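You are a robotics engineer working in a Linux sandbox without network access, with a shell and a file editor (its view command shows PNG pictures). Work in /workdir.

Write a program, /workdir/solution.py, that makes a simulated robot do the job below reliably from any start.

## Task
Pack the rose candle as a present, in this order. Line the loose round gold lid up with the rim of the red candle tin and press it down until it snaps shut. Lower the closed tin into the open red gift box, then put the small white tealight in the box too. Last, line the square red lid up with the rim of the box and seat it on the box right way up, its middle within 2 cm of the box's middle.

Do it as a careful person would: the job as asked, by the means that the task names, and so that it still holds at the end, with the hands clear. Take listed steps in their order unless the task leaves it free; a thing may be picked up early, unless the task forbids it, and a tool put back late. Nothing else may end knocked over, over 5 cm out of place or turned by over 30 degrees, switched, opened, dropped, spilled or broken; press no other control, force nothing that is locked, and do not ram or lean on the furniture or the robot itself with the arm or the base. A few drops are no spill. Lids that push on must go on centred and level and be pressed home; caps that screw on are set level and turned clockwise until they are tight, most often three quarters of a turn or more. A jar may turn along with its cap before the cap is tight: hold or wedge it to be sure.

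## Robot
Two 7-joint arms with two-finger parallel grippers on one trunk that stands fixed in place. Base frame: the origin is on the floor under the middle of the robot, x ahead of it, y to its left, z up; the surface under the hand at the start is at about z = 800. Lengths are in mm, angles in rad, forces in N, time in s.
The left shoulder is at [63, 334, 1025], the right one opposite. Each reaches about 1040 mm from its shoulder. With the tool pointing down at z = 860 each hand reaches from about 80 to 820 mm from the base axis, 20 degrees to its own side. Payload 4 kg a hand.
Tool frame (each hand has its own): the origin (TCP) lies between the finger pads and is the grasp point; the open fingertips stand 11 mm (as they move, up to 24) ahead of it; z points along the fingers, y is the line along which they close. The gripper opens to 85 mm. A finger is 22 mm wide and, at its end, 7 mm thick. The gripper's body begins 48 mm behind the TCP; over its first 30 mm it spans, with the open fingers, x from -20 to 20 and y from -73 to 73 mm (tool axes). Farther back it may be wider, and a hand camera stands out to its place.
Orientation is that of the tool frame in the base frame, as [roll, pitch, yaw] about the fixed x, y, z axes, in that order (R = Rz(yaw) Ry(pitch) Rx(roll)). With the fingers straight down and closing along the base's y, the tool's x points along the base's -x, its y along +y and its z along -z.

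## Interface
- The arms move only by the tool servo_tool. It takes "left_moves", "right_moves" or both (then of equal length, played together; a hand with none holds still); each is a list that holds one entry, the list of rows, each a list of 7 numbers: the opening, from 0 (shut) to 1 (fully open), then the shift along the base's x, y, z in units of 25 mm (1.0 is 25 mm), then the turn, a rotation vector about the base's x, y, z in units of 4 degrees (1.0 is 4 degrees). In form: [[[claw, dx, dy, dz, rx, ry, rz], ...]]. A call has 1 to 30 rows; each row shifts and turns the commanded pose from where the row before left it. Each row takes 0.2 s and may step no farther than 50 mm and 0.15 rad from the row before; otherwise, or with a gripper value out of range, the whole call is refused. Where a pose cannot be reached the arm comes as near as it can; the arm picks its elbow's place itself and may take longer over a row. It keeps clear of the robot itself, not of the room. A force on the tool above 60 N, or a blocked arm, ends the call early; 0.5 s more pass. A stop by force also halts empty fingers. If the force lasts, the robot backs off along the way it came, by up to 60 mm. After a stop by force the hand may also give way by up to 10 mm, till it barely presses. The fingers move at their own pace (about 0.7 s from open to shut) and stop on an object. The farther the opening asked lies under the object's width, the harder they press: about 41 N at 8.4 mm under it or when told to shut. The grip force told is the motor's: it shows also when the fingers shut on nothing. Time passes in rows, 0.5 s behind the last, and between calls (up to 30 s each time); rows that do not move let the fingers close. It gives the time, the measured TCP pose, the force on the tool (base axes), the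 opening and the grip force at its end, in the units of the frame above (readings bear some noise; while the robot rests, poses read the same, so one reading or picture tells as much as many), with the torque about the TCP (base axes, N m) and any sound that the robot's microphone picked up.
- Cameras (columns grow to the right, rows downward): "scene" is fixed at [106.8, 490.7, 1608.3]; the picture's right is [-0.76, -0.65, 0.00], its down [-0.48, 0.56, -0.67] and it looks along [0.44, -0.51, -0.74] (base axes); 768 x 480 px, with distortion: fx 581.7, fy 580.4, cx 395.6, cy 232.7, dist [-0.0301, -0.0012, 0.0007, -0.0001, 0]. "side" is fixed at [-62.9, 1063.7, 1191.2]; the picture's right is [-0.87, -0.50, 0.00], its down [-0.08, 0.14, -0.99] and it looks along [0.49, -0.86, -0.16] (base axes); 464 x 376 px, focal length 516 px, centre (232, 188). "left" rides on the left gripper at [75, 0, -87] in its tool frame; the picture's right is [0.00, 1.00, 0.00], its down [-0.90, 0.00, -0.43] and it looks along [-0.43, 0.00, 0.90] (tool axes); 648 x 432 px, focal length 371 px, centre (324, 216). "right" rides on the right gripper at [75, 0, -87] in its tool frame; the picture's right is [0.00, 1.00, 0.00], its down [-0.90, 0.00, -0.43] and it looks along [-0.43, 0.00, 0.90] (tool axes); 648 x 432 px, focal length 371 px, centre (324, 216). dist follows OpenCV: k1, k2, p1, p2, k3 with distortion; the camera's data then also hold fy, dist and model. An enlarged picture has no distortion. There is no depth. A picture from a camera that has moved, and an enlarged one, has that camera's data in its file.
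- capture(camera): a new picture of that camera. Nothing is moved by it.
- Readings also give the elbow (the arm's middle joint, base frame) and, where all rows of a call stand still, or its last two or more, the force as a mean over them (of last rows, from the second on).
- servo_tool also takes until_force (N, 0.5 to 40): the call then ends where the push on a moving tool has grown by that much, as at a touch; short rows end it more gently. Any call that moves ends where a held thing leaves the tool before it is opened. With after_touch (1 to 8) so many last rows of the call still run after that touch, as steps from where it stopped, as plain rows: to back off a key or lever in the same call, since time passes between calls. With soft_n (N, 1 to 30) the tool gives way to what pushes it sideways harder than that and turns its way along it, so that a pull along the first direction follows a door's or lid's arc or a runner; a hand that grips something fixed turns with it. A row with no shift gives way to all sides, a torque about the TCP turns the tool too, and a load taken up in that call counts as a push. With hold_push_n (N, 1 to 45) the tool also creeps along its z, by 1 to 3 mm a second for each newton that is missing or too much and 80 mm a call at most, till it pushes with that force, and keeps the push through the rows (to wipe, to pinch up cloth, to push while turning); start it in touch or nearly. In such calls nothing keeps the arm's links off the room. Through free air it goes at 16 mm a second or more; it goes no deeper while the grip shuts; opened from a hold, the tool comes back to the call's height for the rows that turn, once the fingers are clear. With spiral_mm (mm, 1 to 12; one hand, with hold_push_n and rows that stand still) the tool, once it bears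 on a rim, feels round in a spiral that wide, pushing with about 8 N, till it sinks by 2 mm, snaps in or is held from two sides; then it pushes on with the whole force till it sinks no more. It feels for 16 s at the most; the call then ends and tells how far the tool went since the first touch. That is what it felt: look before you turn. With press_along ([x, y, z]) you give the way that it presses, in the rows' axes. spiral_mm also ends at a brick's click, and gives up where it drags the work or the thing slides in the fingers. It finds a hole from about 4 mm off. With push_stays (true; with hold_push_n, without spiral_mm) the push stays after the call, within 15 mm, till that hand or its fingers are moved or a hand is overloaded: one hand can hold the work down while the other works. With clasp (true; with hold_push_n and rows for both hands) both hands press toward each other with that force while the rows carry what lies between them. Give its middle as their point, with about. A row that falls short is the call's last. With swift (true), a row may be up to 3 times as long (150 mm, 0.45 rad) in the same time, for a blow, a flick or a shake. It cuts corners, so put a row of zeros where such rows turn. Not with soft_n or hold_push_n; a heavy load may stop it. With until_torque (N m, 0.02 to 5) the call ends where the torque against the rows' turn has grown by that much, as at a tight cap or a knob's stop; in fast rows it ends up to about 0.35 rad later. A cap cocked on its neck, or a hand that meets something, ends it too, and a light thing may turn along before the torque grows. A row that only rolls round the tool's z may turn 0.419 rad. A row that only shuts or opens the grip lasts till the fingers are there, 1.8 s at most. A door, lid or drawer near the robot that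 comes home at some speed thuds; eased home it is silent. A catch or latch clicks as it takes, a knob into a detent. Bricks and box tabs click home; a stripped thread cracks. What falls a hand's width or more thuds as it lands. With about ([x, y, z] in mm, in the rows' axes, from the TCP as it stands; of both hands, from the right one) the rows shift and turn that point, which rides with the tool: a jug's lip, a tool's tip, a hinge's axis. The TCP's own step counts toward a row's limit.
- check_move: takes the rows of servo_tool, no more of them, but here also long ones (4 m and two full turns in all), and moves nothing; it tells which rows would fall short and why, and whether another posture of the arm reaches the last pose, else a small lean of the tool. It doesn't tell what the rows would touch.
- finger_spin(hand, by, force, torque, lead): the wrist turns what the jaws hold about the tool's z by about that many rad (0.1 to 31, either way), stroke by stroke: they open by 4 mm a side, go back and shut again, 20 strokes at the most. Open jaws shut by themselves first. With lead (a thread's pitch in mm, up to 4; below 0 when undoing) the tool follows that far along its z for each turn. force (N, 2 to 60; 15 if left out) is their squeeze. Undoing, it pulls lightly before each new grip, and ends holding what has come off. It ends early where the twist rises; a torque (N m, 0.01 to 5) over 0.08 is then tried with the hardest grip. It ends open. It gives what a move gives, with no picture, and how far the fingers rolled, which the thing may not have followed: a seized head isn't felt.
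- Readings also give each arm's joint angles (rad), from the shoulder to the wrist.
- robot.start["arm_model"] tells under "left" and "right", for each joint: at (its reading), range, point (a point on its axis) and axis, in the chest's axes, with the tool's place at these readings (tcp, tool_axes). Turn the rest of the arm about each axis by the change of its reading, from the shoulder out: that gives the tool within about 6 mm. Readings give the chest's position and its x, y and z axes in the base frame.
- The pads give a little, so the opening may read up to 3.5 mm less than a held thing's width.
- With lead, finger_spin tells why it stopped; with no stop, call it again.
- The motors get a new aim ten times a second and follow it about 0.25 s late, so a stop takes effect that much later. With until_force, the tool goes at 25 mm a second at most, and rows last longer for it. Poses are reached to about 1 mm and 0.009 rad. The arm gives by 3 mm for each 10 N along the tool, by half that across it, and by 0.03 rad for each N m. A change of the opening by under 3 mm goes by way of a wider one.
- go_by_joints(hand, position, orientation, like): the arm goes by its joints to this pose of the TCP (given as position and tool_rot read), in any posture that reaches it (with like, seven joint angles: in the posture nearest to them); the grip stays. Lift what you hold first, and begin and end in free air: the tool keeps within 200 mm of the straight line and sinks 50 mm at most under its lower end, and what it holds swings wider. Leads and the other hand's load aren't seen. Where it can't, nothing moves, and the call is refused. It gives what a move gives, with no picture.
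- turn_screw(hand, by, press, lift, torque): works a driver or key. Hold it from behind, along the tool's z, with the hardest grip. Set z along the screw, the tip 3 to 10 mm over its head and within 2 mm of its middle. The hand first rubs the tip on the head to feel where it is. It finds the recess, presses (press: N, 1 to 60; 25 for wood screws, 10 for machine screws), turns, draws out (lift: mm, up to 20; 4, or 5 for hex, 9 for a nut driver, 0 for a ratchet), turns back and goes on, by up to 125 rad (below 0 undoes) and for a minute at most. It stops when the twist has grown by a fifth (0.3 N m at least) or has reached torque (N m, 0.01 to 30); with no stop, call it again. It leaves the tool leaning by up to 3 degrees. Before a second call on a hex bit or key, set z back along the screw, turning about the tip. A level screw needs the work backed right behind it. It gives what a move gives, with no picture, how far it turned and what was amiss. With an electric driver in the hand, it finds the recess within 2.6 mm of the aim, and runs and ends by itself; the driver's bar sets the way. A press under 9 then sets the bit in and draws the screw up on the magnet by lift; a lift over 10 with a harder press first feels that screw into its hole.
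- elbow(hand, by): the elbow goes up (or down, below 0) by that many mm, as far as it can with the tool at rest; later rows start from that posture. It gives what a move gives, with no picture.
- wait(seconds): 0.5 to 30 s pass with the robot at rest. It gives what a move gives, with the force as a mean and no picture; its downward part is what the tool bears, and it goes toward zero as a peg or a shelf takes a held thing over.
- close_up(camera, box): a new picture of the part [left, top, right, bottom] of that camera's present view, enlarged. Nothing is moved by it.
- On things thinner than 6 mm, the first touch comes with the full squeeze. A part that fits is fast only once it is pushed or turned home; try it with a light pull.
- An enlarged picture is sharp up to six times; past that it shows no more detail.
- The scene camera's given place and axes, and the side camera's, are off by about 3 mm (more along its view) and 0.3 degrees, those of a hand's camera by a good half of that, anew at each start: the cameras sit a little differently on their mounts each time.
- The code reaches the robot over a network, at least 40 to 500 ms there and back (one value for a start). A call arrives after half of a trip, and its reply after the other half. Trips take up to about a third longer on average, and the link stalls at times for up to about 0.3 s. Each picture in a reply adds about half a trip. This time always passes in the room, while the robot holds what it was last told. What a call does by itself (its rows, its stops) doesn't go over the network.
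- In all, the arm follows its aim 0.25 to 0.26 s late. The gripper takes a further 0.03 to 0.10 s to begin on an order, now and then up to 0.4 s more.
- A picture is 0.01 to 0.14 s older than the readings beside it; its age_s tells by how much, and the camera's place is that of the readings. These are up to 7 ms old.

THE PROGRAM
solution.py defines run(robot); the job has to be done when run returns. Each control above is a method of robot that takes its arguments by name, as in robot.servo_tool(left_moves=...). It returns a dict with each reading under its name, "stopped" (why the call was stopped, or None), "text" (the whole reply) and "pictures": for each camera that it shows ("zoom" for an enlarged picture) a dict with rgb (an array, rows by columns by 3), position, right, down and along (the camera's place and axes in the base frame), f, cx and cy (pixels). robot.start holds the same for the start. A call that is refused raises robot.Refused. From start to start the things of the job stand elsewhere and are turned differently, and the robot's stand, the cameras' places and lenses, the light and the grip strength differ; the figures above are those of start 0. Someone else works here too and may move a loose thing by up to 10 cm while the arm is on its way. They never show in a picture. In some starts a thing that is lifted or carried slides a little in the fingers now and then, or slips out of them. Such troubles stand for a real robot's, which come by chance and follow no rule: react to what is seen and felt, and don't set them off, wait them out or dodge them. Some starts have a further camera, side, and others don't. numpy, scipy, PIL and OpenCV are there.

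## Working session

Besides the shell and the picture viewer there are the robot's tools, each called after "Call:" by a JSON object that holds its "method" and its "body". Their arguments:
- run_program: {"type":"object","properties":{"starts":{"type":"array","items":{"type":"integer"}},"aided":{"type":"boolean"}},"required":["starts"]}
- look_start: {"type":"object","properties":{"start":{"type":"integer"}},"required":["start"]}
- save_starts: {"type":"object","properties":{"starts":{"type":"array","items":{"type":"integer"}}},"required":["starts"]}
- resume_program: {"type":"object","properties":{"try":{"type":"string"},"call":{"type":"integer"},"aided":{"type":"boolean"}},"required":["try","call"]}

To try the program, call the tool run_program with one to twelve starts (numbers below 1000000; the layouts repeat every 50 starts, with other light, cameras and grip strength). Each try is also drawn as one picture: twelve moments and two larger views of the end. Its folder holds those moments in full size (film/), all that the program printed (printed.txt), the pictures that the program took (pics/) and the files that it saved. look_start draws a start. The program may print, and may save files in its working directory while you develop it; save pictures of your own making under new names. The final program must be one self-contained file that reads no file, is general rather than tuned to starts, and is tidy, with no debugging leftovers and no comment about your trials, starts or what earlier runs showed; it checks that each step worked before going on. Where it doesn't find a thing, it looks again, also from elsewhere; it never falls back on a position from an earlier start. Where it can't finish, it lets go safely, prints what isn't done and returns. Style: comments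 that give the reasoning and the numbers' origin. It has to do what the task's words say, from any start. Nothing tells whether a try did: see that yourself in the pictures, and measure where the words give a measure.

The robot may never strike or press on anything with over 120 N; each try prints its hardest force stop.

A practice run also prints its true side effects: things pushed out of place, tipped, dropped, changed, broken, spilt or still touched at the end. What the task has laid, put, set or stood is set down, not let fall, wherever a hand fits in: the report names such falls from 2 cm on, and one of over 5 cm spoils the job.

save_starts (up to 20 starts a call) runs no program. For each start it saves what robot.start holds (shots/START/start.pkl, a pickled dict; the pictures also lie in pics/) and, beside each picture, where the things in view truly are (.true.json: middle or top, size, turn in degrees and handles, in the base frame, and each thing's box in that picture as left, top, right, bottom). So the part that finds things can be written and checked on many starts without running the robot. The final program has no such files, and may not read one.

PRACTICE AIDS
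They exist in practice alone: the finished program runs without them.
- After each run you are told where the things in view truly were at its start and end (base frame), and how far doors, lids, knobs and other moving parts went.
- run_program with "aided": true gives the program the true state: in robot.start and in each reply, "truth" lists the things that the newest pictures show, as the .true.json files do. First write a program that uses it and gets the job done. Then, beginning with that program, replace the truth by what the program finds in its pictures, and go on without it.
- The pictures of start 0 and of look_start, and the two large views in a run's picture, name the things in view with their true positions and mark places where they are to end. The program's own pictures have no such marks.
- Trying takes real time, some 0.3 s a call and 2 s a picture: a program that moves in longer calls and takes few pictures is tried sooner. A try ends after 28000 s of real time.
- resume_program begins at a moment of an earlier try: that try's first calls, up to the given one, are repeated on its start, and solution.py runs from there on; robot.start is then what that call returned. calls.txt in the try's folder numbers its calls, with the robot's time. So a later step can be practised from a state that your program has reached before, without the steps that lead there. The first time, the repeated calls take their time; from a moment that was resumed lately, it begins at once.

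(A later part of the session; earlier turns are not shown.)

Call:
{"method": "run_program", "body": {"starts": [50,51,52,53,54,55]}}

```text
start 50: the program ran to its end; ended at 941 s after 130 calls; force stops 0; side effects: none; picture: runs/021_start50/film.png
truly, at the start (base frame, mm): rose tin candle middle [622.0, 230.0, 823.0], turned 35.0 degrees; gift box middle [649.0, 79.0, 848.0], turned -79.0 degrees; tealight middle [417.0, 158.0, 808.0], turned -175.0 degrees; box lid middle [502.0, -234.0, 826.0], turned -173.0 degrees; vanilla tin candle middle [510.0, 230.0, 823.0], turned -90.0 degrees; jar candle middle [678.0, 310.0, 1405.0], turned -90.0 degrees; tin lid middle [440.0, 330.0, 805.0], turned -90.0 degrees
truly, at the end (base frame, mm): rose tin candle middle [622.0, 230.0, 823.0], turned 35.0 degrees; gift box middle [649.0, 79.0, 848.0], turned -79.0 degrees; tealight middle [417.0, 158.0, 808.0], turned -175.0 degrees; box lid middle [502.0, -234.0, 826.0], turned -173.0 degrees; taper candle middle [469.0, 590.0, 809.0], turned 5.0 degrees; tin lid middle [550.0, 430.0, 844.0], turned -90.0 degrees; taper candle middle [529.0, 590.0, 809.0], turned 5.0 degrees; sage tin candle middle [550.0, 430.0, 823.0], turned -90.0 degrees
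truly, parts that move: top sideboard drawer slides from 0 (shut) to 308 (open) mm: 0 at the start, 0 to 0 on the way, 0 at the end; middle sideboard drawer slides from 0 (shut) to 308 (open) mm: 0 at the start, 0 to 0 on the way, 0 at the end
Setback: DROP gold lid at row 7 of 9, [544. 285. 910.].
LOOK AGAIN ['gold lid'] [602.         106.25219772 800.        ]
LOOK AGAIN ['gold lid'] [742.          65.82956601 800.        ]
LOOK AGAIN ['gold lid'] [562.         485.80361483 800.        ]
LOOK AGAIN ['gold lid'] [602.         105.79046071 800.        ]
Setback: the gold lid has not been found.
LOOK AGAIN ['gold lid'] [600.         106.05348412 800.        ]
LOOK AGAIN ['gold lid'] [740.          65.66585772 800.        ]
LOOK AGAIN ['gold lid'] [580.         485.67249263 800.        ]
LOOK AGAIN ['gold lid'] [600.         105.67526348 800.        ]
Setback: the gold lid has not been found.
LOOK AGAIN ['gold lid'] [600.         105.72521474 800.        ]
LOOK AGAIN ['gold lid'] [740.         65.7268376 800.       ]
LOOK AGAIN ['gold lid'] [580.        485.7208539 800.       ]
LOOK AGAIN ['gold lid'] [600.         105.71431978 800.        ]
Setback: the gold lid has not been found.
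LOOK AGAIN ['gold lid'] [600.         106.42870684 800.        ]
LOOK AGAIN ['gold lid'] [740.          66.03911504 800.        ]
LOOK AGAIN ['gold lid'] [740.          66.03232754 800.        ]
LOOK AGAIN ['gold lid'] [600.         466.02601135 800.        ]
Setback: the gold lid has not been found.
Not done: close tin, put tin in box, put tealight in box, put lid on box

start 51: the program ran to its end; ended at 911 s after 354 calls; force stops 0; side effects: none; picture: runs/021_start51/film.png
truly, at the start (base frame, mm): rose tin candle middle [775.0, 295.0, 823.0], turned 127.0 degrees; gift box middle [525.0, -40.0, 848.0], turned 4.0 degrees; tealight middle [458.0, 90.0, 808.0], turned 91.0 degrees; box lid middle [690.0, -306.0, 826.0], turned 156.0 degrees; tin lid middle [490.0, 230.0, 805.0], turned -90.0 degrees; vanilla tin candle middle [560.0, 130.0, 823.0], turned -90.0 degrees; tin lid middle [600.0, 330.0, 844.0], turned -90.0 degrees; sage tin candle middle [600.0, 330.0, 823.0], turned -90.0 degrees; glass storage jar middle [728.0, 30.0, 1442.0], turned -90.0 degrees
truly, at the end (base frame, mm): rose tin candle middle [531.0, -46.0, 827.0], turned 138.0 degrees; gift box middle [525.0, -40.0, 848.0], turned 4.0 degrees; tealight middle [479.0, -6.0, 812.0], turned -37.0 degrees; box lid middle [690.0, -306.0, 826.0], turned 156.0 degrees; taper candle middle [519.0, 490.0, 809.0], turned 5.0 degrees; taper candle middle [579.0, 490.0, 809.0], turned 5.0 degrees
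truly, parts that move: top sideboard drawer slides from 0 (shut) to 308 (open) mm: 0 at the start, 0 to 0 on the way, 0 at the end; middle sideboard drawer slides from 0 (shut) to 308 (open) mm: 0 at the start, 0 to 0 on the way, 0 at the end
Setback: DROP gold lid at row 8 of 14, [610. 299. 930.].
MISSED RIM
MISSED RIM
MISSED RIM
Setback: the gold lid does not go over the rim.
MISSED RIM
MISSED RIM
MISSED RIM
Setback: the gold lid does not go over the rim.
MISSED RIM
Setback: the gold lid slipped out of the fingers.
Setback: DROP closed tin at row 6 of 24, [714. 208. 937.].
Setback: DROP tealight at row 12 of 13, [525. -40. 957.].
Setback: neither hand has room to move the tealight.
Setback: neither hand has room to move the tealight.
Setback: neither hand has room to move the tealight.
Setback: neither hand has room to move the tealight.
Not done: put tealight in box, put lid on box

start 52: the program ran to its end; ended at 1062 s after 192 calls; force stops 0; side effects: tin candle was dropped, not set down; picture: runs/021_start52/film.png
truly, at the start (base frame, mm): rose tin candle middle [653.0, 137.0, 823.0], turned -78.0 degrees; gift box middle [618.0, -130.0, 848.0], turned 72.0 degrees; tealight middle [616.0, 26.0, 808.0], turned -35.0 degrees; box lid middle [492.0, -304.0, 826.0], turned -1.0 degrees; taper candle middle [469.0, 490.0, 809.0], turned 5.0 degrees; taper candle middle [529.0, 490.0, 809.0], turned 5.0 degrees; pillar candle middle [678.0, 570.0, 1419.0], turned -90.0 degrees; tin lid middle [550.0, 330.0, 844.0], turned -90.0 degrees
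truly, at the end (base frame, mm): rose tin candle middle [691.0, -15.0, 834.0], turned -95.0 degrees; gift box middle [618.0, -130.0, 848.0], turned 72.0 degrees; tealight middle [616.0, 27.0, 808.0], turned -34.0 degrees; box lid middle [492.0, -304.0, 826.0], turned -1.0 degrees; taper candle middle [469.0, 490.0, 809.0], turned 5.0 degrees; taper candle middle [529.0, 490.0, 809.0], turned 5.0 degrees; tin lid middle [550.0, 330.0, 844.0], turned -90.0 degrees; sage tin candle middle [550.0, 330.0, 823.0], turned -90.0 degrees
truly, parts that move: top sideboard drawer slides from 0 (shut) to 308 (open) mm: 0 at the start, 0 to 0 on the way, 0 at the end; middle sideboard drawer slides from 0 (shut) to 308 (open) mm: 0 at the start, 0 to 0 on the way, 0 at the end
Setback: DROP gold lid at row 7 of 10, [531. 198. 906.].
Setback: DROP closed tin at row 9 of 18, [659.  34. 963.].
LOOK AGAIN ['closed tin'] [ 580.         -143.21611447  800.        ]
LOOK AGAIN ['closed tin'] [ 700.         -164.53004819  800.        ]
LOOK AGAIN ['closed tin'] [580.         375.44999866 800.        ]
LOOK AGAIN ['closed tin'] [ 580.         -144.56014144  800.        ]
Setback: the closed tin has not been found.
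LOOK AGAIN ['closed tin'] [ 580.         -143.57754117  800.        ]
LOOK AGAIN ['closed tin'] [ 720.         -164.53775577  800.        ]
LOOK AGAIN ['closed tin'] [ 700.         -164.53493599  800.        ]
LOOK AGAIN ['closed tin'] [600.         355.46563045 800.        ]
Setback: the closed tin has not been found.
LOOK AGAIN ['closed tin'] [ 580.         -142.78181539  800.        ]
LOOK AGAIN ['closed tin'] [ 700.         -164.27213825  800.        ]
LOOK AGAIN ['closed tin'] [580.         375.71906215 800.        ]
LOOK AGAIN ['closed tin'] [ 580.         -144.28793697  800.        ]
Setback: the closed tin has not been found.
LOOK AGAIN ['closed tin'] [ 580.         -142.91902665  800.        ]
LOOK AGAIN ['closed tin'] [ 720.         -162.83966475  800.        ]
LOOK AGAIN ['closed tin'] [ 700.         -162.83237991  800.        ]
LOOK AGAIN ['closed tin'] [600.         356.77009251 800.        ]
Setback: the closed tin has not been found.
Not done: put tin in box, put tealight in box, put lid on box

start 53: the program ran to its end; ended at 577 s after 238 calls; force stops 0; side effects: none; picture: runs/021_start53/film.png
truly, at the start (base frame, mm): rose tin candle middle [640.0, 158.0, 823.0], turned 48.0 degrees; gift box middle [596.0, -103.0, 848.0], turned 32.0 degrees; tealight middle [497.0, 52.0, 808.0], turned -4.0 degrees; box lid middle [626.0, -323.0, 826.0], turned -91.0 degrees; vanilla tin candle middle [510.0, 130.0, 823.0], turned -90.0 degrees; tin lid middle [440.0, 230.0, 805.0], turned -90.0 degrees; tin lid middle [550.0, 330.0, 844.0], turned -90.0 degrees; jar candle middle [678.0, 210.0, 1405.0], turned -90.0 degrees; sage tin candle middle [550.0, 330.0, 823.0], turned -90.0 degrees; glass storage jar middle [678.0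, 30.0, 1442.0], turned -90.0 degrees; pillar candle middle [678.0, 390.0, 1419.0], turned -90.0 degrees
truly, at the end (base frame, mm): rose tin candle middle [617.0, -109.0, 830.0], turned -1.0 degrees; gift box middle [601.0, -105.0, 848.0], turned 32.0 degrees; tealight middle [615.0, -107.0, 862.0], turned 6.0 degrees; box lid middle [601.0, -104.0, 897.0], turned -58.0 degrees; taper candle middle [469.0, 490.0, 809.0], turned 5.0 degrees; taper candle middle [529.0, 490.0, 809.0], turned 5.0 degrees; tin lid middle [550.0, 330.0, 844.0], turned -90.0 degrees; sage tin candle middle [550.0, 330.0, 823.0], turned -90.0 degrees
truly, parts that move: top sideboard drawer slides from 0 (shut) to 308 (open) mm: 0 at the start, 0 to 0 on the way, 0 at the end; middle sideboard drawer slides from 0 (shut) to 308 (open) mm: 0 at the start, 0 to 0 on the way, 0 at the end; right sideboard door turns from 0 (shut) to 108 (open) degrees: 0 at the start, 0 to 0 on the way, 0 at the end
Setback: DROP gold lid at row 3 of 8, [486. 228. 866.].
Setback: DROP closed tin at row 13 of 18, [589. -40. 987.].
Setback: DROP tealight at row 8 of 15, [508. -33. 946.].
Setback: DROP box lid at row 3 of 19, [ 616. -267.  929.].
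The present is packed.

start 54: the program ran to its end; ended at 1532 s after 425 calls; force stops 0; side effects: none; picture: runs/021_start54/film.png
truly, at the start (base frame, mm): rose tin candle middle [661.0, 105.0, 823.0], turned -144.0 degrees; gift box middle [468.0, -43.0, 848.0], turned -137.0 degrees; tealight middle [608.0, 202.0, 808.0], turned 12.0 degrees; box lid middle [540.0, -233.0, 826.0], turned -1.0 degrees; vanilla tin candle middle [510.0, 180.0, 823.0], turned -90.0 degrees; tin lid middle [440.0, 280.0, 805.0], turned -90.0 degrees; tin lid middle [550.0, 380.0, 844.0], turned -90.0 degrees; sage tin candle middle [550.0, 380.0, 823.0], turned -90.0 degrees; glass storage jar middle [678.0, 80.0, 1442.0], turned -90.0 degrees
truly, at the end (base frame, mm): rose tin candle middle [474.0, -44.0, 827.0], turned -141.0 degrees; gift box middle [473.0, -44.0, 848.0], turned -138.0 degrees; tealight middle [474.0, -43.0, 862.0], turned -31.0 degrees; box lid middle [474.0, -44.0, 897.0], turned 42.0 degrees; taper candle middle [469.0, 540.0, 809.0], turned 5.0 degrees; taper candle middle [529.0, 540.0, 809.0], turned 5.0 degrees; tin lid middle [550.0, 380.0, 844.0], turned -90.0 degrees; sage tin candle middle [550.0, 380.0, 823.0], turned -90.0 degrees
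truly, parts that move: top sideboard drawer slides from 0 (shut) to 308 (open) mm: 0 at the start, 0 to 0 on the way, 0 at the end; right sideboard door turns from 0 (shut) to 108 (open) degrees: 0 at the start, 0 to 0 on the way, 0 at the end
Setback: DROP gold lid at row 6 of 11, [501. 233. 905.].
MISSED RIM
Setback: the gold lid slipped out of the fingers.
LOOK AGAIN ['gold lid'] [420.         -54.01889099 800.        ]
LOOK AGAIN ['gold lid'] [520.          26.23345404 800.        ]
Setback: the left hand has no room to look at the gold lid.
LOOK AGAIN ['gold lid'] [420.         -54.40741232 800.        ]
LOOK AGAIN ['gold lid'] [520.          25.59809298 800.        ]
LOOK AGAIN ['gold lid'] [600.         405.60314023 800.        ]
LOOK AGAIN ['gold lid'] [560.         -74.39035462 800.        ]
Setback: the left hand has no room to look at the gold lid.
LOOK AGAIN ['gold lid'] [420.         -54.17451748 800.        ]
LOOK AGAIN ['gold lid'] [520.          26.11639415 800.        ]
LOOK AGAIN ['gold lid'] [600.         406.10487675 800.        ]
LOOK AGAIN ['gold lid'] [560.         -73.90167365 800.        ]
Setback: the gold lid has not been found.
LOOK AGAIN ['gold lid'] [420.         -53.56611277 800.        ]
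Setback: the gold lid is not where it was.
Setback: DROP closed tin at row 8 of 17, [583.  39. 956.].
Setback: DROP tealight at row 6 of 14, [550. 100. 922.].
Setback: DROP box lid at row 4 of 19, [ 512. -231.  943.].
The present is packed.

start 55: the program ran to its end; ended at 1163 s after 240 calls; force stops 0; side effects: tin candle was dropped, not set down; picture: runs/021_start55/film.png
truly, at the start (base frame, mm): rose tin candle middle [770.0, 353.0, 823.0], turned -116.0 degrees; gift box middle [679.0, 87.0, 848.0], turned 176.0 degrees; tealight middle [538.0, 117.0, 808.0], turned 27.0 degrees; box lid middle [532.0, -168.0, 826.0], turned 146.0 degrees; tin lid middle [490.0, 330.0, 805.0], turned -90.0 degrees; vanilla tin candle middle [560.0, 230.0, 823.0], turned -90.0 degrees; tin lid middle [600.0, 430.0, 844.0], turned -90.0 degrees; sage tin candle middle [600.0, 430.0, 823.0], turned -90.0 degrees
truly, at the end (base frame, mm): rose tin candle middle [707.0, 123.0, 838.0], turned -180.0 degrees; gift box middle [679.0, 88.0, 848.0], turned 177.0 degrees; tealight middle [538.0, 117.0, 808.0], turned 27.0 degrees; box lid middle [532.0, -168.0, 826.0], turned 146.0 degrees; taper candle middle [519.0, 590.0, 809.0], turned 5.0 degrees; tin lid middle [600.0, 430.0, 844.0], turned -90.0 degrees; taper candle middle [579.0, 590.0, 809.0], turned 5.0 degrees; sage tin candle middle [600.0, 430.0, 823.0], turned -90.0 degrees
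truly, parts that move: top sideboard drawer slides from 0 (shut) to 308 (open) mm: 0 at the start, 0 to 0 on the way, 0 at the end
Setback: DROP gold lid at row 5 of 15, [555. 380. 906.].
Setback: the gold lid does not stay in one place.
Setback: DROP closed tin at row 13 of 18, [689. 127. 988.].
LOOK AGAIN ['closed tin'] [650.          51.38997099 800.        ]
LOOK AGAIN ['closed tin'] [770.          71.13112328 800.        ]
LOOK AGAIN ['closed tin'] [650.         471.13456011 800.        ]
LOOK AGAIN ['closed tin'] [650.         111.13678993 800.        ]
Setback: the closed tin has not been found.
LOOK AGAIN ['closed tin'] [650.          51.80088591 800.        ]
LOOK AGAIN ['closed tin'] [770.          71.80012595 800.        ]
LOOK AGAIN ['closed tin'] [650.         471.79749716 800.        ]
LOOK AGAIN ['closed tin'] [650.         111.79638444 800.        ]
Setback: the closed tin has not been found.
LOOK AGAIN ['closed tin'] [650.          51.32931651 800.        ]
LOOK AGAIN ['closed tin'] [770.          71.15459589 800.        ]
LOOK AGAIN ['closed tin'] [650.         471.15684998 800.        ]
LOOK AGAIN ['closed tin'] [650.         111.16023408 800.        ]
Setback: the closed tin has not been found.
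LOOK AGAIN ['closed tin'] [650.        51.422308 800.      ]
LOOK AGAIN ['closed tin'] [770.          71.42401807 800.        ]
LOOK AGAIN ['closed tin'] [650.         471.42620445 800.        ]
LOOK AGAIN ['closed tin'] [770.         111.42794935 800.        ]
Setback: the closed tin has not been found.
Not done: put tin in box, put tealight in box, put lid on box
```

View /workdir/runs/021_start50/film.png

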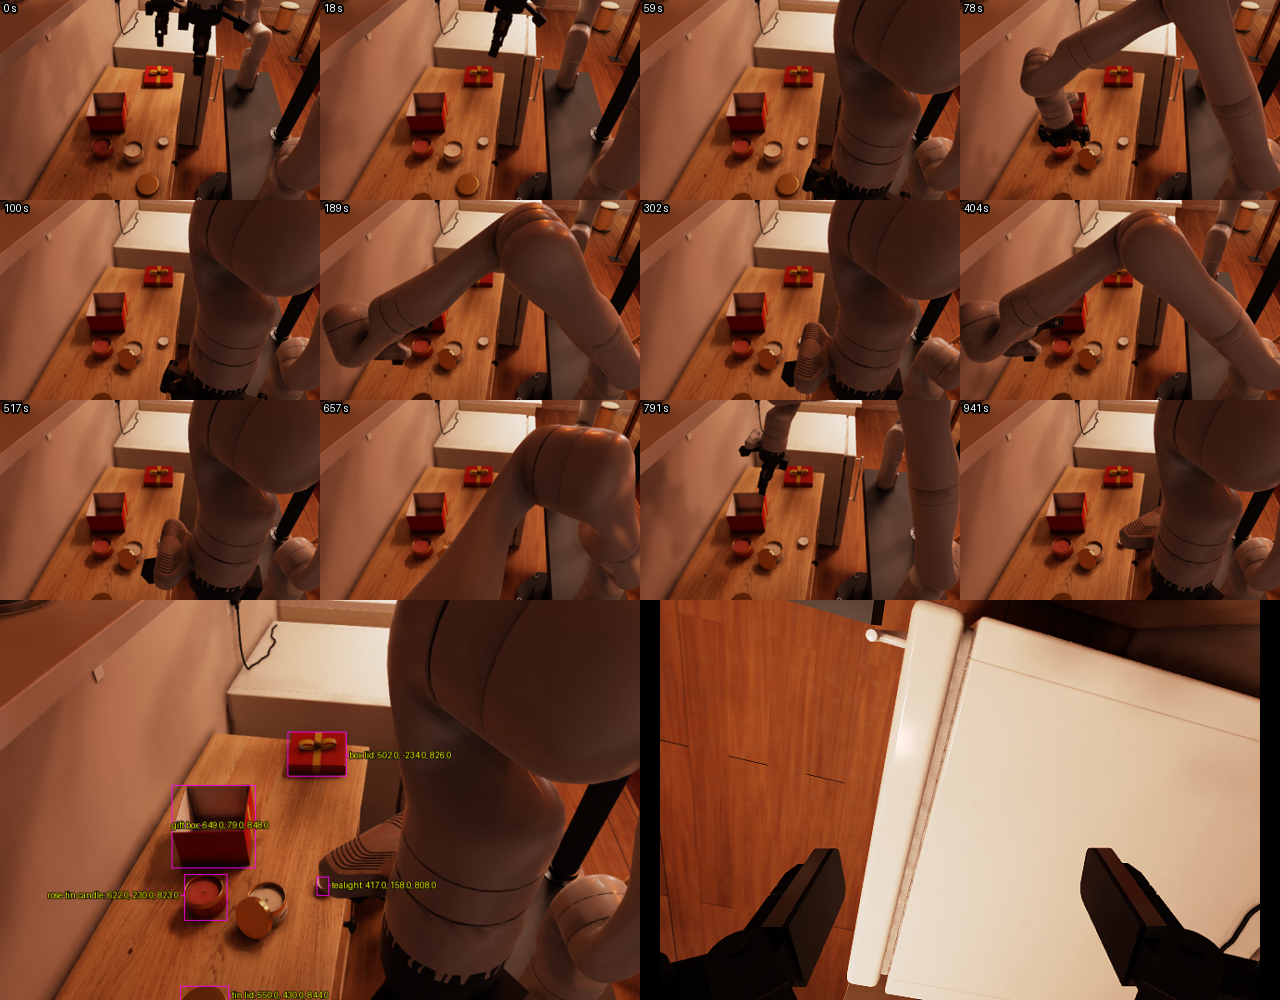

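View /workdir/runs/021_start51/film.png

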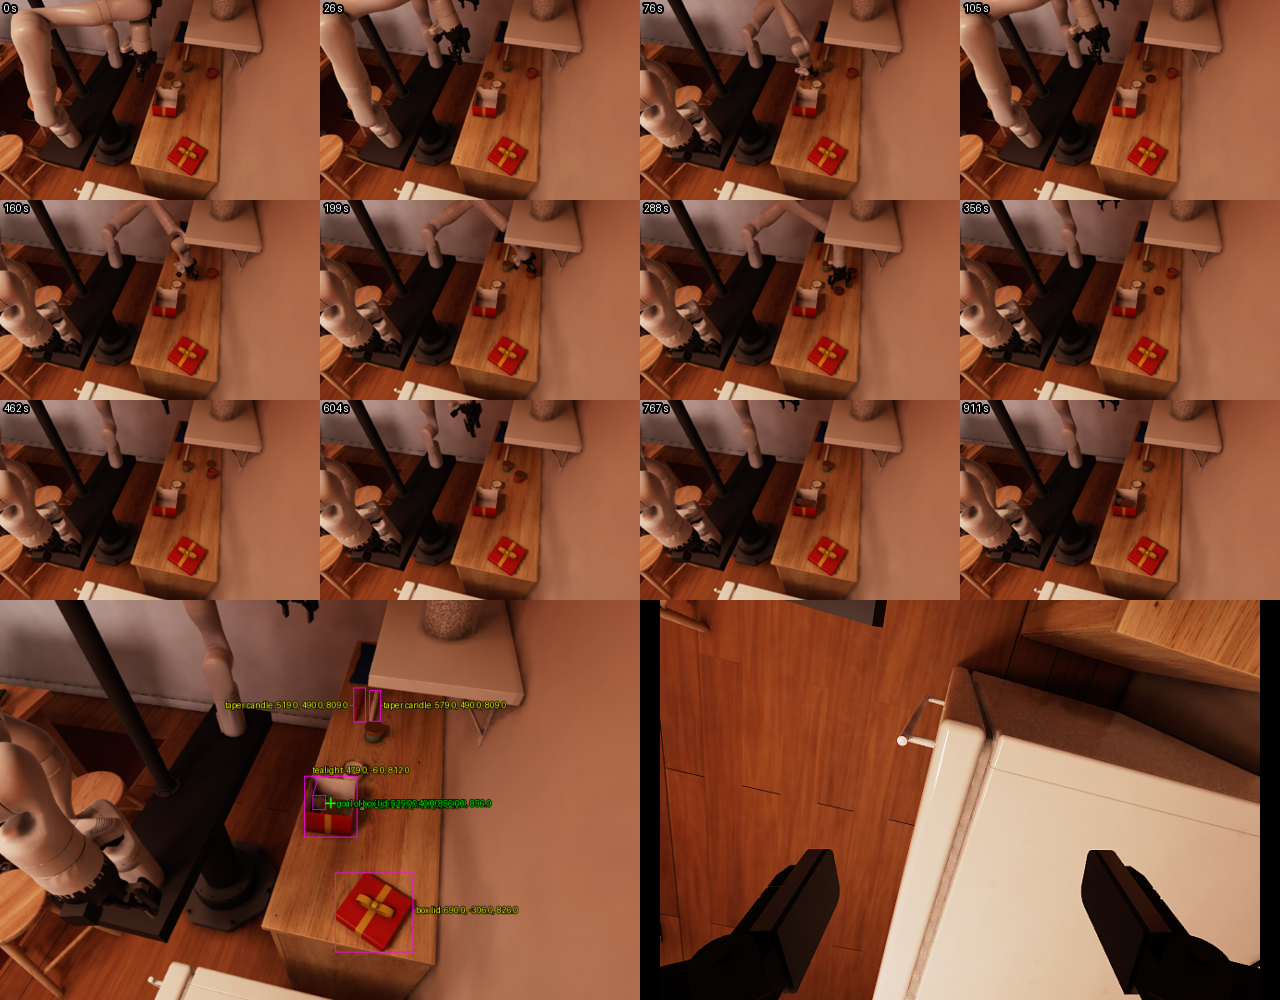

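```bash
cd /workdir && cat tr.py rv.py mont.py && grep -n -v "^    " runs/021_start51/trace.txt | cut -c1-220 | sed -n 20,120p
```

```text
import sys,re
t=open(f'runs/{sys.argv[1]}/trace.txt').read()
t=re.sub(r'np\.float64\(([^)]*)\)',r'\1',t); t=t.replace('array(','').replace(', [0., 0.]))','').replace('])',']')
t=re.sub(r'\[ +','[',t); t=re.sub(r'(?<=\S)  +',' ',t)
L=t.split('\n'); a,b=int(sys.argv[2]),int(sys.argv[3])
for i,l in list(enumerate(L))[a:b]:
    if len(sys.argv)>4 or not l.startswith('    '): print(i,l[:175])
"""helpers: rebuild state from view_NN.pkl"""
import sys,pickle; sys.path.insert(0,'src')
import numpy as np
from d_eyes import *
np.set_printoptions(suppress=True,linewidth=200,precision=1)
class A(Arm):
    def __init__(s,side,w,d):
        s.side=side; s.world=w; s._p=np.array(d['pose'],float); s._f=d['frame']; s._o=d['opening']; s.load=d['load'] and Load(**{k:v for k,v in d['load'].items() if k in Load.__dataclass_fields__})
    pose=property(lambda s:s._p); opening=property(lambda s:s._o); frame=property(lambda s:s._f)
def state(run,n):
    r=pickle.load(open(f'runs/{run}/view_{n:02d}.pkl','rb'))
    w=World(); w.wall=r['wall']; w.carried=r['carried']
    for k,(f,y,t) in r['things'].items(): w.things[k]=Thing(k,f,y,t)
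    arms=[A(s,w,r['arms'][s]) for s in SIGN]; arms[0].other,arms[1].other=arms[::-1]
    e=Eyes.__new__(Eyes); e.world=w; e.arms=arms; e.doubted=set(); e.wood=r['wood']; e.mount={k:Camera(**v) for k,v in r['mount'].items()}
    arm=arms[r['side']=='right']
    return w,arms,e,e.look(arm,r['picture']),r
def show(run,ns,out='/tmp/m.png',cols=2,extra=()):
    from PIL import Image,ImageDraw
    ims=[]
    for n in ns:
        w,arms,e,look,r=state(run,n); im=Image.fromarray(r['picture']['rgb']); d=ImageDraw.Draw(im)
        for t,c in [(t,(0,255,0)) for t in w.things.values()]+[(a.held,(0,255,255)) for a in arms if a.load]+[(t,(255,255,0)) for t in extra]:
            for s in edges(t,look.camera.place):
                if ((s-look.camera.place)@look.camera.axes[:,2]).min()>20: d.line([tuple(p) for p in look.camera.project(s)],fill=c)
        d.text((3,3),f'{run} view {n}',fill=(0,255,255)); ims.append(im)
    W=Image.new('RGB',(648*cols,432*((len(ims)+cols-1)//cols)))
    for i,im in enumerate(ims): W.paste(im,(648*(i%cols),432*(i//cols)))
    W.save(out)
if __name__=='__main__': show(sys.argv[1],[int(a) for a in sys.argv[2:]])
import sys
from PIL import Image, ImageDraw
def mont(files,out,cols=3,w=648,h=432,label=True):
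    rows=(len(files)+cols-1)//cols
    W=Image.new('RGB',(w*cols,h*rows))
    for i,f in enumerate(files):
        im=Image.open(f).convert('RGB'); s=min(w/im.width,h/im.height); im=im.resize((int(im.width*s),int(im.height*s)),Image.LANCZOS)
        if label: ImageDraw.Draw(im).text((3,3),'/'.join(f.split('/')[-3:]).replace('/pics',''),fill=(0,255,255))
        W.paste(im,((i%cols)*w,(i//cols)*h))
    W.save(out)
if __name__=='__main__':
    import os
    mont(sys.argv[2:],sys.argv[1],cols=int(os.environ.get('C',3)),w=int(os.environ.get('W',648)),h=int(os.environ.get('H',432)))
30:  locate gold lid (array([491.7, 229.7, 800. ]), np.float64(0.0), array([0., 0.])) merit 0.99 old None moved None 
31:  locate tealight (array([459.2,  89.3, 800. ]), np.float64(0.0), array([0., 0.])) merit 1.24 old None moved None 
32:STEP close_tin
33:  plan gold lid left 0.26 [492. 229. 820.  79.  21.] [776. 292. 859.  30.  21.]
36:  view 6 left
37:  locate gold lid (array([490.2, 230. , 800. ]), np.float64(0.0), array([0., 0.])) merit 1.19 old ('1.19', array([0.85, 0.49, 1.  ])) moved 1.6 
40:  view 7 left
41:  locate gold lid (array([490.2, 230. , 800. ]), np.float64(0.0), array([0., 0.])) merit 1.20 old ('1.20', array([0.85, 0.5 , 1.  ])) moved 0.0 
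48:Setback: DROP gold lid at row 8 of 14, [610. 299. 930.].
54:  view 8 left
55:  wall 850.0 63.7
57:  view 9 left
58:  wall 850.0 140.0
61:  view 10 right
62:  wall 850.0 199.8
64:  view 11 right
65:  wall 852.0 245.7
67:  locate closed tin (array([773.9, 292.2, 800. ]), np.float64(0.0), array([0., 0.])) merit 0.25 old None moved None NOT SURE
68:  locate box (array([524.9, -40.5, 800. ]), np.float64(3.9), array([0., 0.])) merit 1.18 old ('1.18', array([0.86, 0.48, 4.14])) moved 0.4 
69:  locate box lid (array([ 689.7, -307.6,  800. ]), np.float64(155.8), array([0., 0.])) merit 1.07 old ('1.07', array([0.89, 0.44, 4.76])) moved 1.8 
70:  locate white tin (array([559.8, 129.3, 800. ]), np.float64(0.0), array([0., 0.])) merit 0.65 old ('0.63', array([0.61, 0.34, 4.99])) moved 0.7 
71:  locate green tin (array([601.6, 329.6, 800. ]), np.float64(0.0), array([0., 0.])) merit 0.79 old ('0.76', array([0.75, 0.36, 4.61])) moved 0.5 
72:  locate tin (array([775.4, 292.8, 800. ]), np.float64(0.0), array([0., 0.])) merit 0.79 old ('0.74', array([0.82, 0.35, 5.58])) moved 1.4 
73:  locate gold lid (array([640. , 228.3, 800. ]), np.float64(0.0), array([0., 0.])) merit 0.76 old None moved None 
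74:  locate tealight (array([458.2,  89.1, 800. ]), np.float64(0.0), array([0., 0.])) merit 1.24 old ('1.24', array([0.91, 0.51, 2.  ])) moved 1.0 
75:STEP close_tin
76:  plan gold lid left 0.34 [640. 228. 820.  49.  21.] [775. 292. 859.  30.  21.]
79:  view 12 left
80:  locate gold lid (array([641.8, 229.7, 800. ]), np.float64(0.0), array([0., 0.])) merit 0.90 old ('0.90', array([0.6 , 0.45, 1.  ])) moved 2.3 
83:  view 13 left
84:  locate gold lid (array([641.6, 230.1, 800. ]), np.float64(0.0), array([0., 0.])) merit 0.87 old ('0.87', array([0.55, 0.45, 1.  ])) moved 0.5 
91:  view 14 left
92:  in hand gold lid foot change [-0.8  0.1  1.1] lean -0.5 twist 0.0 tilt [ 0.5 -0.4] sharp 0.53 suits 0.64
93:  locate tin (array([774.6, 294.2, 800. ]), np.float64(0.0), array([0., 0.])) merit 1.14 old ('1.14', array([0.77, 0.5 , 1.63])) moved 1.6 
98:  hook: met True low side under rim 3.1 of 5.5
103:  hook: sunk 1.1 moved [ 5.1  3.6 -1.1]
105:MISSED RIM
107:  view 15 left
108:  in hand gold lid foot change [ 0.6 -0.  -0.8] lean -0.3 twist 0.0 tilt [-0.3 -0.2] sharp 0.54 suits 0.67
109:  locate tin (array([774.7, 294.5, 800. ]), np.float64(0.0), array([0., 0.])) merit 1.15 old ('1.15', array([0.78, 0.5 , 1.63])) moved 0.4 
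114:  hook: met True low side under rim 3.0 of 5.5
119:  hook: sunk 0.9 moved [ 4.2  1.6 -0.9]
121:MISSED RIM
123:  view 16 left
124:  in hand gold lid foot change [-0.1  0.   0.1] lean -1.0 twist 0.0 tilt [ 0.5 -0.9] sharp 0.55 suits 0.68
125:  locate tin (array([774.7, 294.5, 800. ]), np.float64(0.0), array([0., 0.])) merit 1.15 old ('1.15', array([0.79, 0.5 , 1.63])) moved 0.0 
129:  hook: met True low side under rim 2.8 of 5.5
134:  hook: sunk 0.7 moved [ 4.7  2.6 -0.7]
136:MISSED RIM
137:Setback: the gold lid does not go over the rim.
147:  view 17 left
148:  wall 850.0 65.0
150:  view 18 left
151:  wall 850.0 140.7
154:  view 19 right
155:  wall 852.0 193.8
157:  view 20 right
158:  wall 852.0 245.6
160:  locate closed tin (array([775. , 293.2, 800. ]), np.float64(0.0), array([0., 0.])) merit 0.23 old None moved None NOT SURE
161:  locate box (array([525.1, -40.3, 800. ]), np.float64(3.7), array([0., 0.])) merit 1.17 old ('1.17', array([0.86, 0.48, 4.13])) moved 0.2 
162:  locate box lid (array([ 688.5, -307. ,  800. ]), np.float64(155.6), array([0., 0.])) merit 1.03 old ('1.03', array([0.9 , 0.43, 4.61])) moved 1.3 
163:  locate white tin (array([559. , 129.1, 800. ]), np.float64(0.0), array([0., 0.])) merit 0.59 old ('0.58', array([0.62, 0.32, 4.97])) moved 0.8 
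164:  locate green tin (array([601.9, 329.4, 800. ]), np.float64(0.0), array([0., 0.])) merit 0.71 old ('0.71', array([0.71, 0.35, 4.68])) moved 0.4 
165:  locate tin (array([777.2, 293.1, 800. ]), np.float64(0.0), array([0., 0.])) merit 0.71 old ('0.68', array([0.8 , 0.33, 5.57])) moved 2.9 
166:  locate gold lid (array([706.1, 130.1, 800. ]), np.float64(0.0), array([0., 0.])) merit 0.65 old ('0.60', array([0.74, 0.31, 4.  ])) moved 3.1 
167:  locate tealight (array([458.9,  89.6, 800. ]), np.float64(0.0), array([0., 0.])) merit 1.24 old ('1.24', array([0.91, 0.5 , 2.  ])) moved 0.8 
168:STEP close_tin
169:  plan gold lid left 0.32 [706. 131. 820. 299.  21.] [777. 293. 859. 330.  21.]
173:  view 21 left
174:  locate gold lid (array([706.4, 132.5, 800. ]), np.float64(0.0), array([0., 0.])) merit 0.98 old ('0.98', array([0.66, 0.46, 1.  ])) moved 2.4 
177:  view 22 left
178:  locate gold lid (array([706.9, 132. , 800. ]), np.float64(0.0), array([0., 0.])) merit 0.97 old ('0.97', array([0.64, 0.46, 1.  ])) moved 0.8 
185:  view 23 left
186:  in hand gold lid foot change [-0.8  0.2  1. ] lean -0.9 twist 0.0 tilt [-0.6 -0.4] sharp 0.58 suits 0.71
187:  locate tin (array([776.2, 295. , 800. ]), np.float64(0.0), array([0., 0.])) merit 1.17 old ('1.17', array([0.81, 0.52, 1.62])) moved 2.1 
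191:  hook: met True low side under rim 2.9 of 5.5
196:  hook: sunk 0.7 moved [ 4.7 -2.7 -0.7]
198:MISSED RIM
200:  view 24 left
201:  in hand gold lid foot change [ 0.  -0.   0.1] lean -0.8 twist 0.0 tilt [-0.6 -0.2] sharp 0.58 suits 0.73
202:  locate tin (array([775.8, 294.8, 800. ]), np.float64(0.0), array([0., 0.])) merit 1.16 old ('1.16', array([0.79, 0.52, 1.62])) moved 0.5 
207:  hook: met True low side under rim 3.0 of 5.5
212:  hook: sunk 0.2 moved [ 5.4 -3.5 -0.2]
214:MISSED RIM
216:  view 25 left
217:  in hand gold lid foot change [-0.  -0.   0.3] lean -0.6 twist 0.0 tilt [-0.8 -0.2] sharp 0.58 suits 0.72
218:  locate tin (array([776.2, 294.9, 800. ]), np.float64(0.0), array([0., 0.])) merit 1.16 old ('1.16', array([0.79, 0.52, 1.62])) moved 0.4 
223:  hook: met True low side under rim 3.1 of 5.5
228:  hook: sunk 0.8 moved [ 4.9 -2.2 -0.8]
230:MISSED RIM
231:Setback: the gold lid does not go over the rim.
243:  view 26 left
244:  wall 852.0 63.7
246:  view 27 left
247:  wall 852.0 138.2
250:  view 28 right
251:  wall 852.0 197.3
253:  view 29 right
254:  wall 852.0 250.2
256:  locate closed tin (array([775.2, 292.9, 800. ]), np.float64(0.0), array([0., 0.])) merit 0.24 old None moved None NOT SURE
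257:  locate box (array([524.9, -39.9, 800. ]), np.float64(3.9), array([0., 0.])) merit 1.17 old ('1.17', array([0.85, 0.48, 4.06])) moved 0.4 
```

```bash
cd /workdir && grep -l "slipped out" runs/*/printed.txt runs/*/trace.txt 2>/dev/null; for f in $(grep -l "slipped out" runs/0[01]*/trace.txt runs/020*/trace.txt); do echo == $f; grep -n -B5 "slipped out" $f | cut -c1-260; done; ls runs | tr '\n' ' '
```

```text
runs/011_start10/printed.txt
runs/011_start8/printed.txt
runs/012_start12/printed.txt
runs/015_start12/printed.txt
runs/015_start8/printed.txt
runs/021_start51/printed.txt
runs/021_start54/printed.txt
runs/011_start10/trace.txt
runs/011_start8/trace.txt
runs/012_start12/trace.txt
runs/015_start12/trace.txt
runs/015_start8/trace.txt
runs/021_start51/trace.txt
runs/021_start54/trace.txt
== runs/011_start10/trace.txt
28-   in hand: foot change [-0.1 -0.3 -1.3] tilt 1 twist -9.8
29-    l t50 [702.8 339.9 884.2  29.9  17. ] err[-0.5 -0.3  0.2] F[-0.2, -0.3, -0.2] op70.8 q7 2.3   
30-    l t52 [695.4 335.  874.9  29.8  25.8] err[-0.1 -0.7  0.3] F[-0.4, -0.3, -0.2] op70.8 q7 2.1   
31-    l t53 [695.5 336.  873.9  29.8  25.8] err[-0.2 -0.4 -0.4] F[0.1, -0.3, -0.1] op70.8 q7 2.1   
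32-    l t55 [699.  332.8 876.3  29.8  26.4] err[ 3.5 -2.9 14.2] F[2.8, -1.1, 9.9] op40.9 q7 2.1 {'until_force': 1.5} stopped in row 4 (left 
33:SETBACK the gold lid slipped out of the fingers
== runs/011_start8/trace.txt
107-    r t154 [ 646.2 -201.3  860.7  -75.1  -24.1] err[-0.9 -0.4  1.4] F[0.5, -0.3, -0.5] op40.0 q7 2.2 {'until_force': 4.0}  
108-    r t155 [ 646.6 -201.8  859.4  -74.5  -23.7] err[-1.4 -1.4  1.6] F[-0.4, 0.0, 0.4] op40.0 q7 2.2   
109-    r t157 [ 646.6 -201.8  859.3  -74.6  -23.7] err[-0.5 -0.9  0. ] F[0.2, 0.1, -0.6] op18.2 q7 2.2   
110-    r t158 [ 647.1 -201.1  884.4  -74.5  -23.6] err[-0.  -0.2  0.1] F[-0.6, 0.4, -1.3] op18.2 q7 2.1   
111-    r t161 [ 598.3 -188.   971.9  -79.1  -24.1] err[ -35.9 -175.6   -6.4] F[-0.4, 1.4, 1.8] op0.0 q7 2.0  stopped in row 8 (right hand): the held thing left the tool; the commanded pose is now the measured one 
112:SETBACK the box lid slipped out of the fingers
== runs/012_start12/trace.txt
58-    l t94 [760.6 331.9 882.  140.3 -16.7] err[ 1.3  0.6 -0.1] F[-0.3, 0.3, -0.7] op84.7 q7 0.9   
59-    l t96 [760.  332.2 851.8 140.3 -16.7] err[-0.   0.5 -0.2] F[0.0, 0.2, -0.5] op84.7 q7 1.0 {'until_force': 4.0}  
60-    l t98 [759.5 332.1 852.1 140.2 -17. ] err[-0.5  0.4  0.1] F[-0.2, 0.1, 0.0] op71.7 q7 1.0   
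61-    l t100 [760.1 331.6 876.4 140.3 -17. ] err[ 0.1 -0.1 -0.6] F[0.0, 0.2, -1.7] op71.7 q7 0.9   
62-    l t105 [683.5 228.5 979.2 134.1 -17.2] err[ 56.8 332.9  19. ] F[0.4, -0.5, 0.5] op0.2 q7 0.9  stopped in row 7 (left hand): the held thing left the tool; the commanded pose is now the measured one 
63:SETBACK the closed tin slipped out of the fingers
== runs/015_start12/trace.txt
135-    l t249 [757.8 332.2 882.3 130.3 -16.8] err[ 1.2 -0.1  1.1] F[0.4, 0.4, 0.2] op85.2 q [-0.2  1.  -0.4  0.9  0.1  1.1  0.9]   
136-    l t252 [757.6 332.3 851.7 130.3 -16.8] err[-0.6  0.  -0.3] F[-0.3, -0.6, -0.6] op85.2 q [-0.2  1.  -0.4  0.9  0.1  1.   0.9] {'until_force': 4.0}  
137-    l t254 [757.5 332.2 852.2 130.3 -16.8] err[-0.7 -0.1  0.2] F[0.1, 0.0, 0.4] op70.0 q [-0.2  1.  -0.4  0.9  0.1  1.   0.9]   
138-    l t255 [757.2 332.2 877.  130.3 -16.8] err[-1.  -0.1  0. ] F[0.1, -0.9, -1.7] op70.0 q [-0.2  1.  -0.4  0.9  0.1  1.1  0.9]   
139-    l t259 [713.4 189.7 943.2 126.  -17.1] err[ 87.1 294.2 -17. ] F[0.2, -2.6, 0.3] op0.0 q [-0.1  0.8 -0.4  1.   0.1  1.1  0.7]  stopped in row 9 (left hand): the held thing left the tool; the commanded pose is now the measured one 
140:Setback: the closed tin slipped out of the fingers.
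== runs/015_start8/trace.txt
199-  in hand box lid foot change [-13.3   1.4   1.1] lean -8.9 twist -8.0 tilt [-6.4  6.3] sharp 0.54 suits 0.75
200-  locate box (array([683.1,  81.6, 800. ]), np.float64(24.6), array([0., 0.])) merit 0.41 old ('0.01', array([0.12, 0.11, 0.8 ])) moved 98.7 NOT SURE
201-Setback: the box is not where it was.
202-    l t292 [ 288.5  521.5 1121.3  300.     0.1] err[-1.5  1.5  1.3] F[-0.2, -0.3, 1.3] op50.5 q [-0.1 -0.1  0.6  1.7  0.   1.5 -1.4]   
203-    r t297 [ 687.7  192.   962.5 -141.5  -31.3] err[-14.9 -52.6  72. ] F[-2.0, -0.1, 1.1] op0.1 q [ 0.9  1.   0.6  0.8 -0.6  1.   0.2]  stopped in row 13 (right hand): the held thing left the tool; the commanded pose is now the measured one 
204:Setback: the box lid slipped out of the fingers.
002_start0 003_start0 004_start0 005_start0 006_start0 007_start4 008_start4 009_start0 009_start4 009_start9 010_start0 010_start4 010_start9 011_start0 011_start1 011_start10 011_start2 011_start3 011_start5 011_start6 011_start7 011_start8 011_start9 012_start10 012_start11 012_start12 012_start13 012_start14 012_start15 012_start16 012_start17 012_start18 012_start19 012_start5 012_start8 013_start11 013_start3 014_start11 014_start3 015_start0 015_start1 015_start10 015_start12 015_start13 015_start2 015_start4 015_start5 015_start6 015_start7 015_start8 015_start9 016_start8 017_start8 018_start8 019_start8 020_start14 020_start15 020_start16 020_start17 020_start18 020_start19 020_start58 020_start59 020_start62 020_start8 021_start50 021_start51 021_start52 021_start53 021_start54 021_start55 
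```

```bash
cd /workdir && export OMP_NUM_THREADS=1 && python3 rv.py 021_start51 6 12 13 14 && echo ok
```

```text
ok
```

View /tmp/m.png

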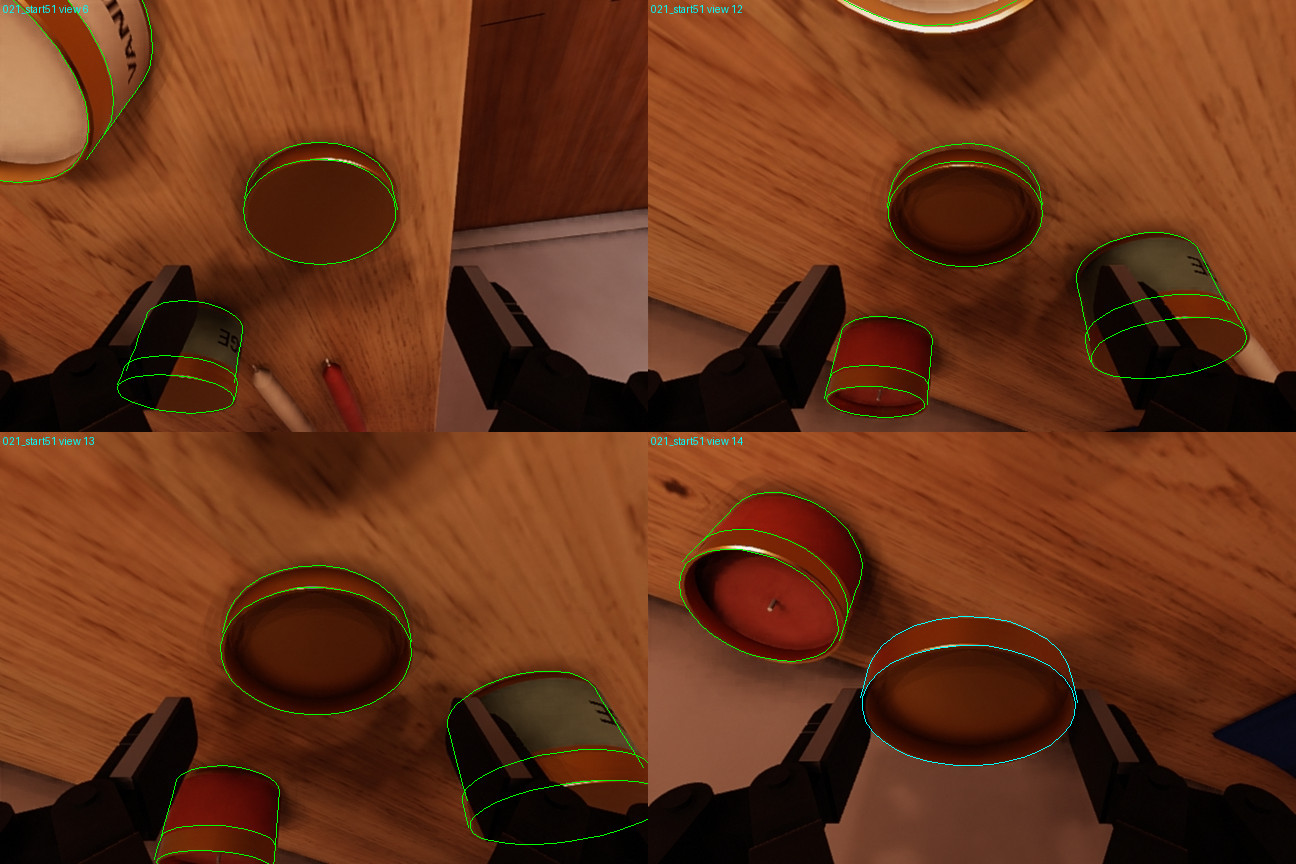

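```bash
cd /workdir && grep -n "DROP\|Setback\|MISSED" runs/021_start51/trace.txt | cut -c1-100; n=$(grep -n "DROP tealight" runs/021_start51/trace.txt | cut -d: -f1); python3 tr.py 021_start51 $((n-3)) $((n+45)); echo; n=$(grep -n "DROP closed" runs/021_start53/trace.txt | cut -d: -f1); python3 tr.py 021_start53 $((n-3)) $((n+75)) | grep -v "wall\|white tin\|green tin"
```

```text
48:Setback: DROP gold lid at row 8 of 14, [610. 299. 930.].
105:MISSED RIM
121:MISSED RIM
136:MISSED RIM
137:Setback: the gold lid does not go over the rim.
198:MISSED RIM
214:MISSED RIM
230:MISSED RIM
231:Setback: the gold lid does not go over the rim.
294:MISSED RIM
296:Setback: the gold lid slipped out of the fingers.
381:Setback: DROP closed tin at row 6 of 24, [714. 208. 937.].
457:Setback: DROP tealight at row 12 of 13, [525. -40. 957.].
484:Setback: neither hand has room to move the tealight.
507:Setback: neither hand has room to move the tealight.
531:Setback: neither hand has room to move the tealight.
555:Setback: neither hand has room to move the tealight.
456 Setback: DROP tealight at row 12 of 13, [525. -40. 957.].
460   UNWOUND left [0.712 -0.215 1.162 1.682 0.199 1.543 -0.344] [-0.377 -0.054 0.297 1.67 0.019 1.513 -0.108] None
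464   view 54 left
465   wall 852.0 69.4
467   view 55 left
468   wall 852.0 152.2
471   view 56 right
472   wall 852.0 217.8
474   view 57 right
475   wall 854.0 267.6
477   locate box ([525.2, -40. , 800. ], 4.0 merit 1.01 old ('1.01', [0.7 , 0.46, 4.13]) moved 0.4 
478   locate box lid ([689.3, -307.3, 800. ], 155.7 merit 1.07 old ('1.07', [0.89, 0.44, 4.62]) moved 1.4 
479   locate white tin ([562. , 129.9, 800. ], 0.0 merit 0.61 old ('0.61', [0.6 , 0.33, 5.12]) moved 2.0 
480   locate green tin ([602.4, 329.3, 800. ], 0.0 merit 0.75 old ('0.73', [0.71, 0.36, 4.69]) moved 0.3 
481   locate tealight ([570.1, 138.2, 833.6], 0.0, [3., -8.]) merit 0.99 old None moved None 
482 STEP put_tealight_in_box
483 Setback: neither hand has room to move the tealight.
487   view 58 left
488   wall 850.0 69.3
490   view 59 left
491   wall 850.0 147.9
494   view 60 right
495   wall 852.0 211.5
497   view 61 right
498   wall 852.0 263.9
500   locate box ([525.3, -40. , 800. ], 4.0 merit 1.03 old ('1.03', [0.68, 0.47, 4.14]) moved 0.0 
501   locate box lid ([689. , -306.8, 800. ], 155.7 merit 1.05 old ('1.05', [0.89, 0.43, 4.62]) moved 0.5 

130 Setback: DROP closed tin at row 13 of 18, [589. -40. 987.].
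136   view 18 left
139   view 19 left
143   view 20 right
146   view 21 right
149   locate box ([595.3, -104. , 800. ], 31.7 merit 1.17 old ('1.17', [0.86, 0.48, 4.81]) moved 0.8 
150   locate box lid ([622.7, -322.9, 800. ], 89.0 merit 1.02 old ('1.02', [0.84, 0.43, 4.5 ]) moved 0.8 
153   locate closed tin ([584. , 117.9, 800. ], 0.0 merit 0.51 old None moved None 
154   locate tealight ([436.6, 57.7, 800. ], 0.0 merit 1.25 old ('0.00', [0.01, 0.07, 3. ]) moved 59.6 
155 STEP put_tin_in_box
156   plan closed tin left 0.69 [582. 117. 852. 27. 17.] [606. -107. 855. -13. 17.]
159   view 22 left
160   locate closed tin ([584.2, 119.1, 800. ], 0.0 merit 0.56 old ('0.56', [0.83, 0.28, 1.4 ]) moved 1.2 
163   view 23 left
164   locate closed tin ([584.1, 118.9, 800. ], 0.0 merit 0.51 old ('0.51', [0.73, 0.28, 1.48]) moved 0.2 
171   view 24 left
172   in hand closed tin foot change [-0.4 0.2 1.7] lean -0.9 twist 0.0 tilt [-0.3 -0.8] sharp 0.45 suits 0.74
173   locate box ([595.7, -103.8, 800. ], 32.0 merit 0.73 old ('0.73', [0.46, 0.49, 0.49]) moved 0.5 
181   set down: met True short -0.1
184   view 25 left
185   locate closed tin ([611.2, -108. , 803. ], 0.0 merit 0.65 old ('0.64', [0.64, 0.34, 1.37]) moved 0.8 
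186   view 26 left
187   locate box ([596.8, -103.8, 800. ], 31.8 merit 0.94 old ('0.94', [0.52, 0.54, 0.91]) moved 1.1 
188 STEP put_tealight_in_box
189   plan tealight left 0.24 [433. 54. 828. 47. 17.] [606. -107. 880. -13. 17.]
192   view 27 left
193   locate tealight ([437.1, 58. , 800. ], 0.0 merit 0.92 old ('0.92', [0.85, 0.4 , 1. ]) moved 0.5 
196   view 28 left
197   locate tealight ([438.1, 58. , 800. ], 0.0 merit 0.92 old ('0.92', [0.85, 0.4 , 1. ]) moved 1.0 
204 Setback: DROP tealight at row 8 of 15, [508. -33. 946.].
```

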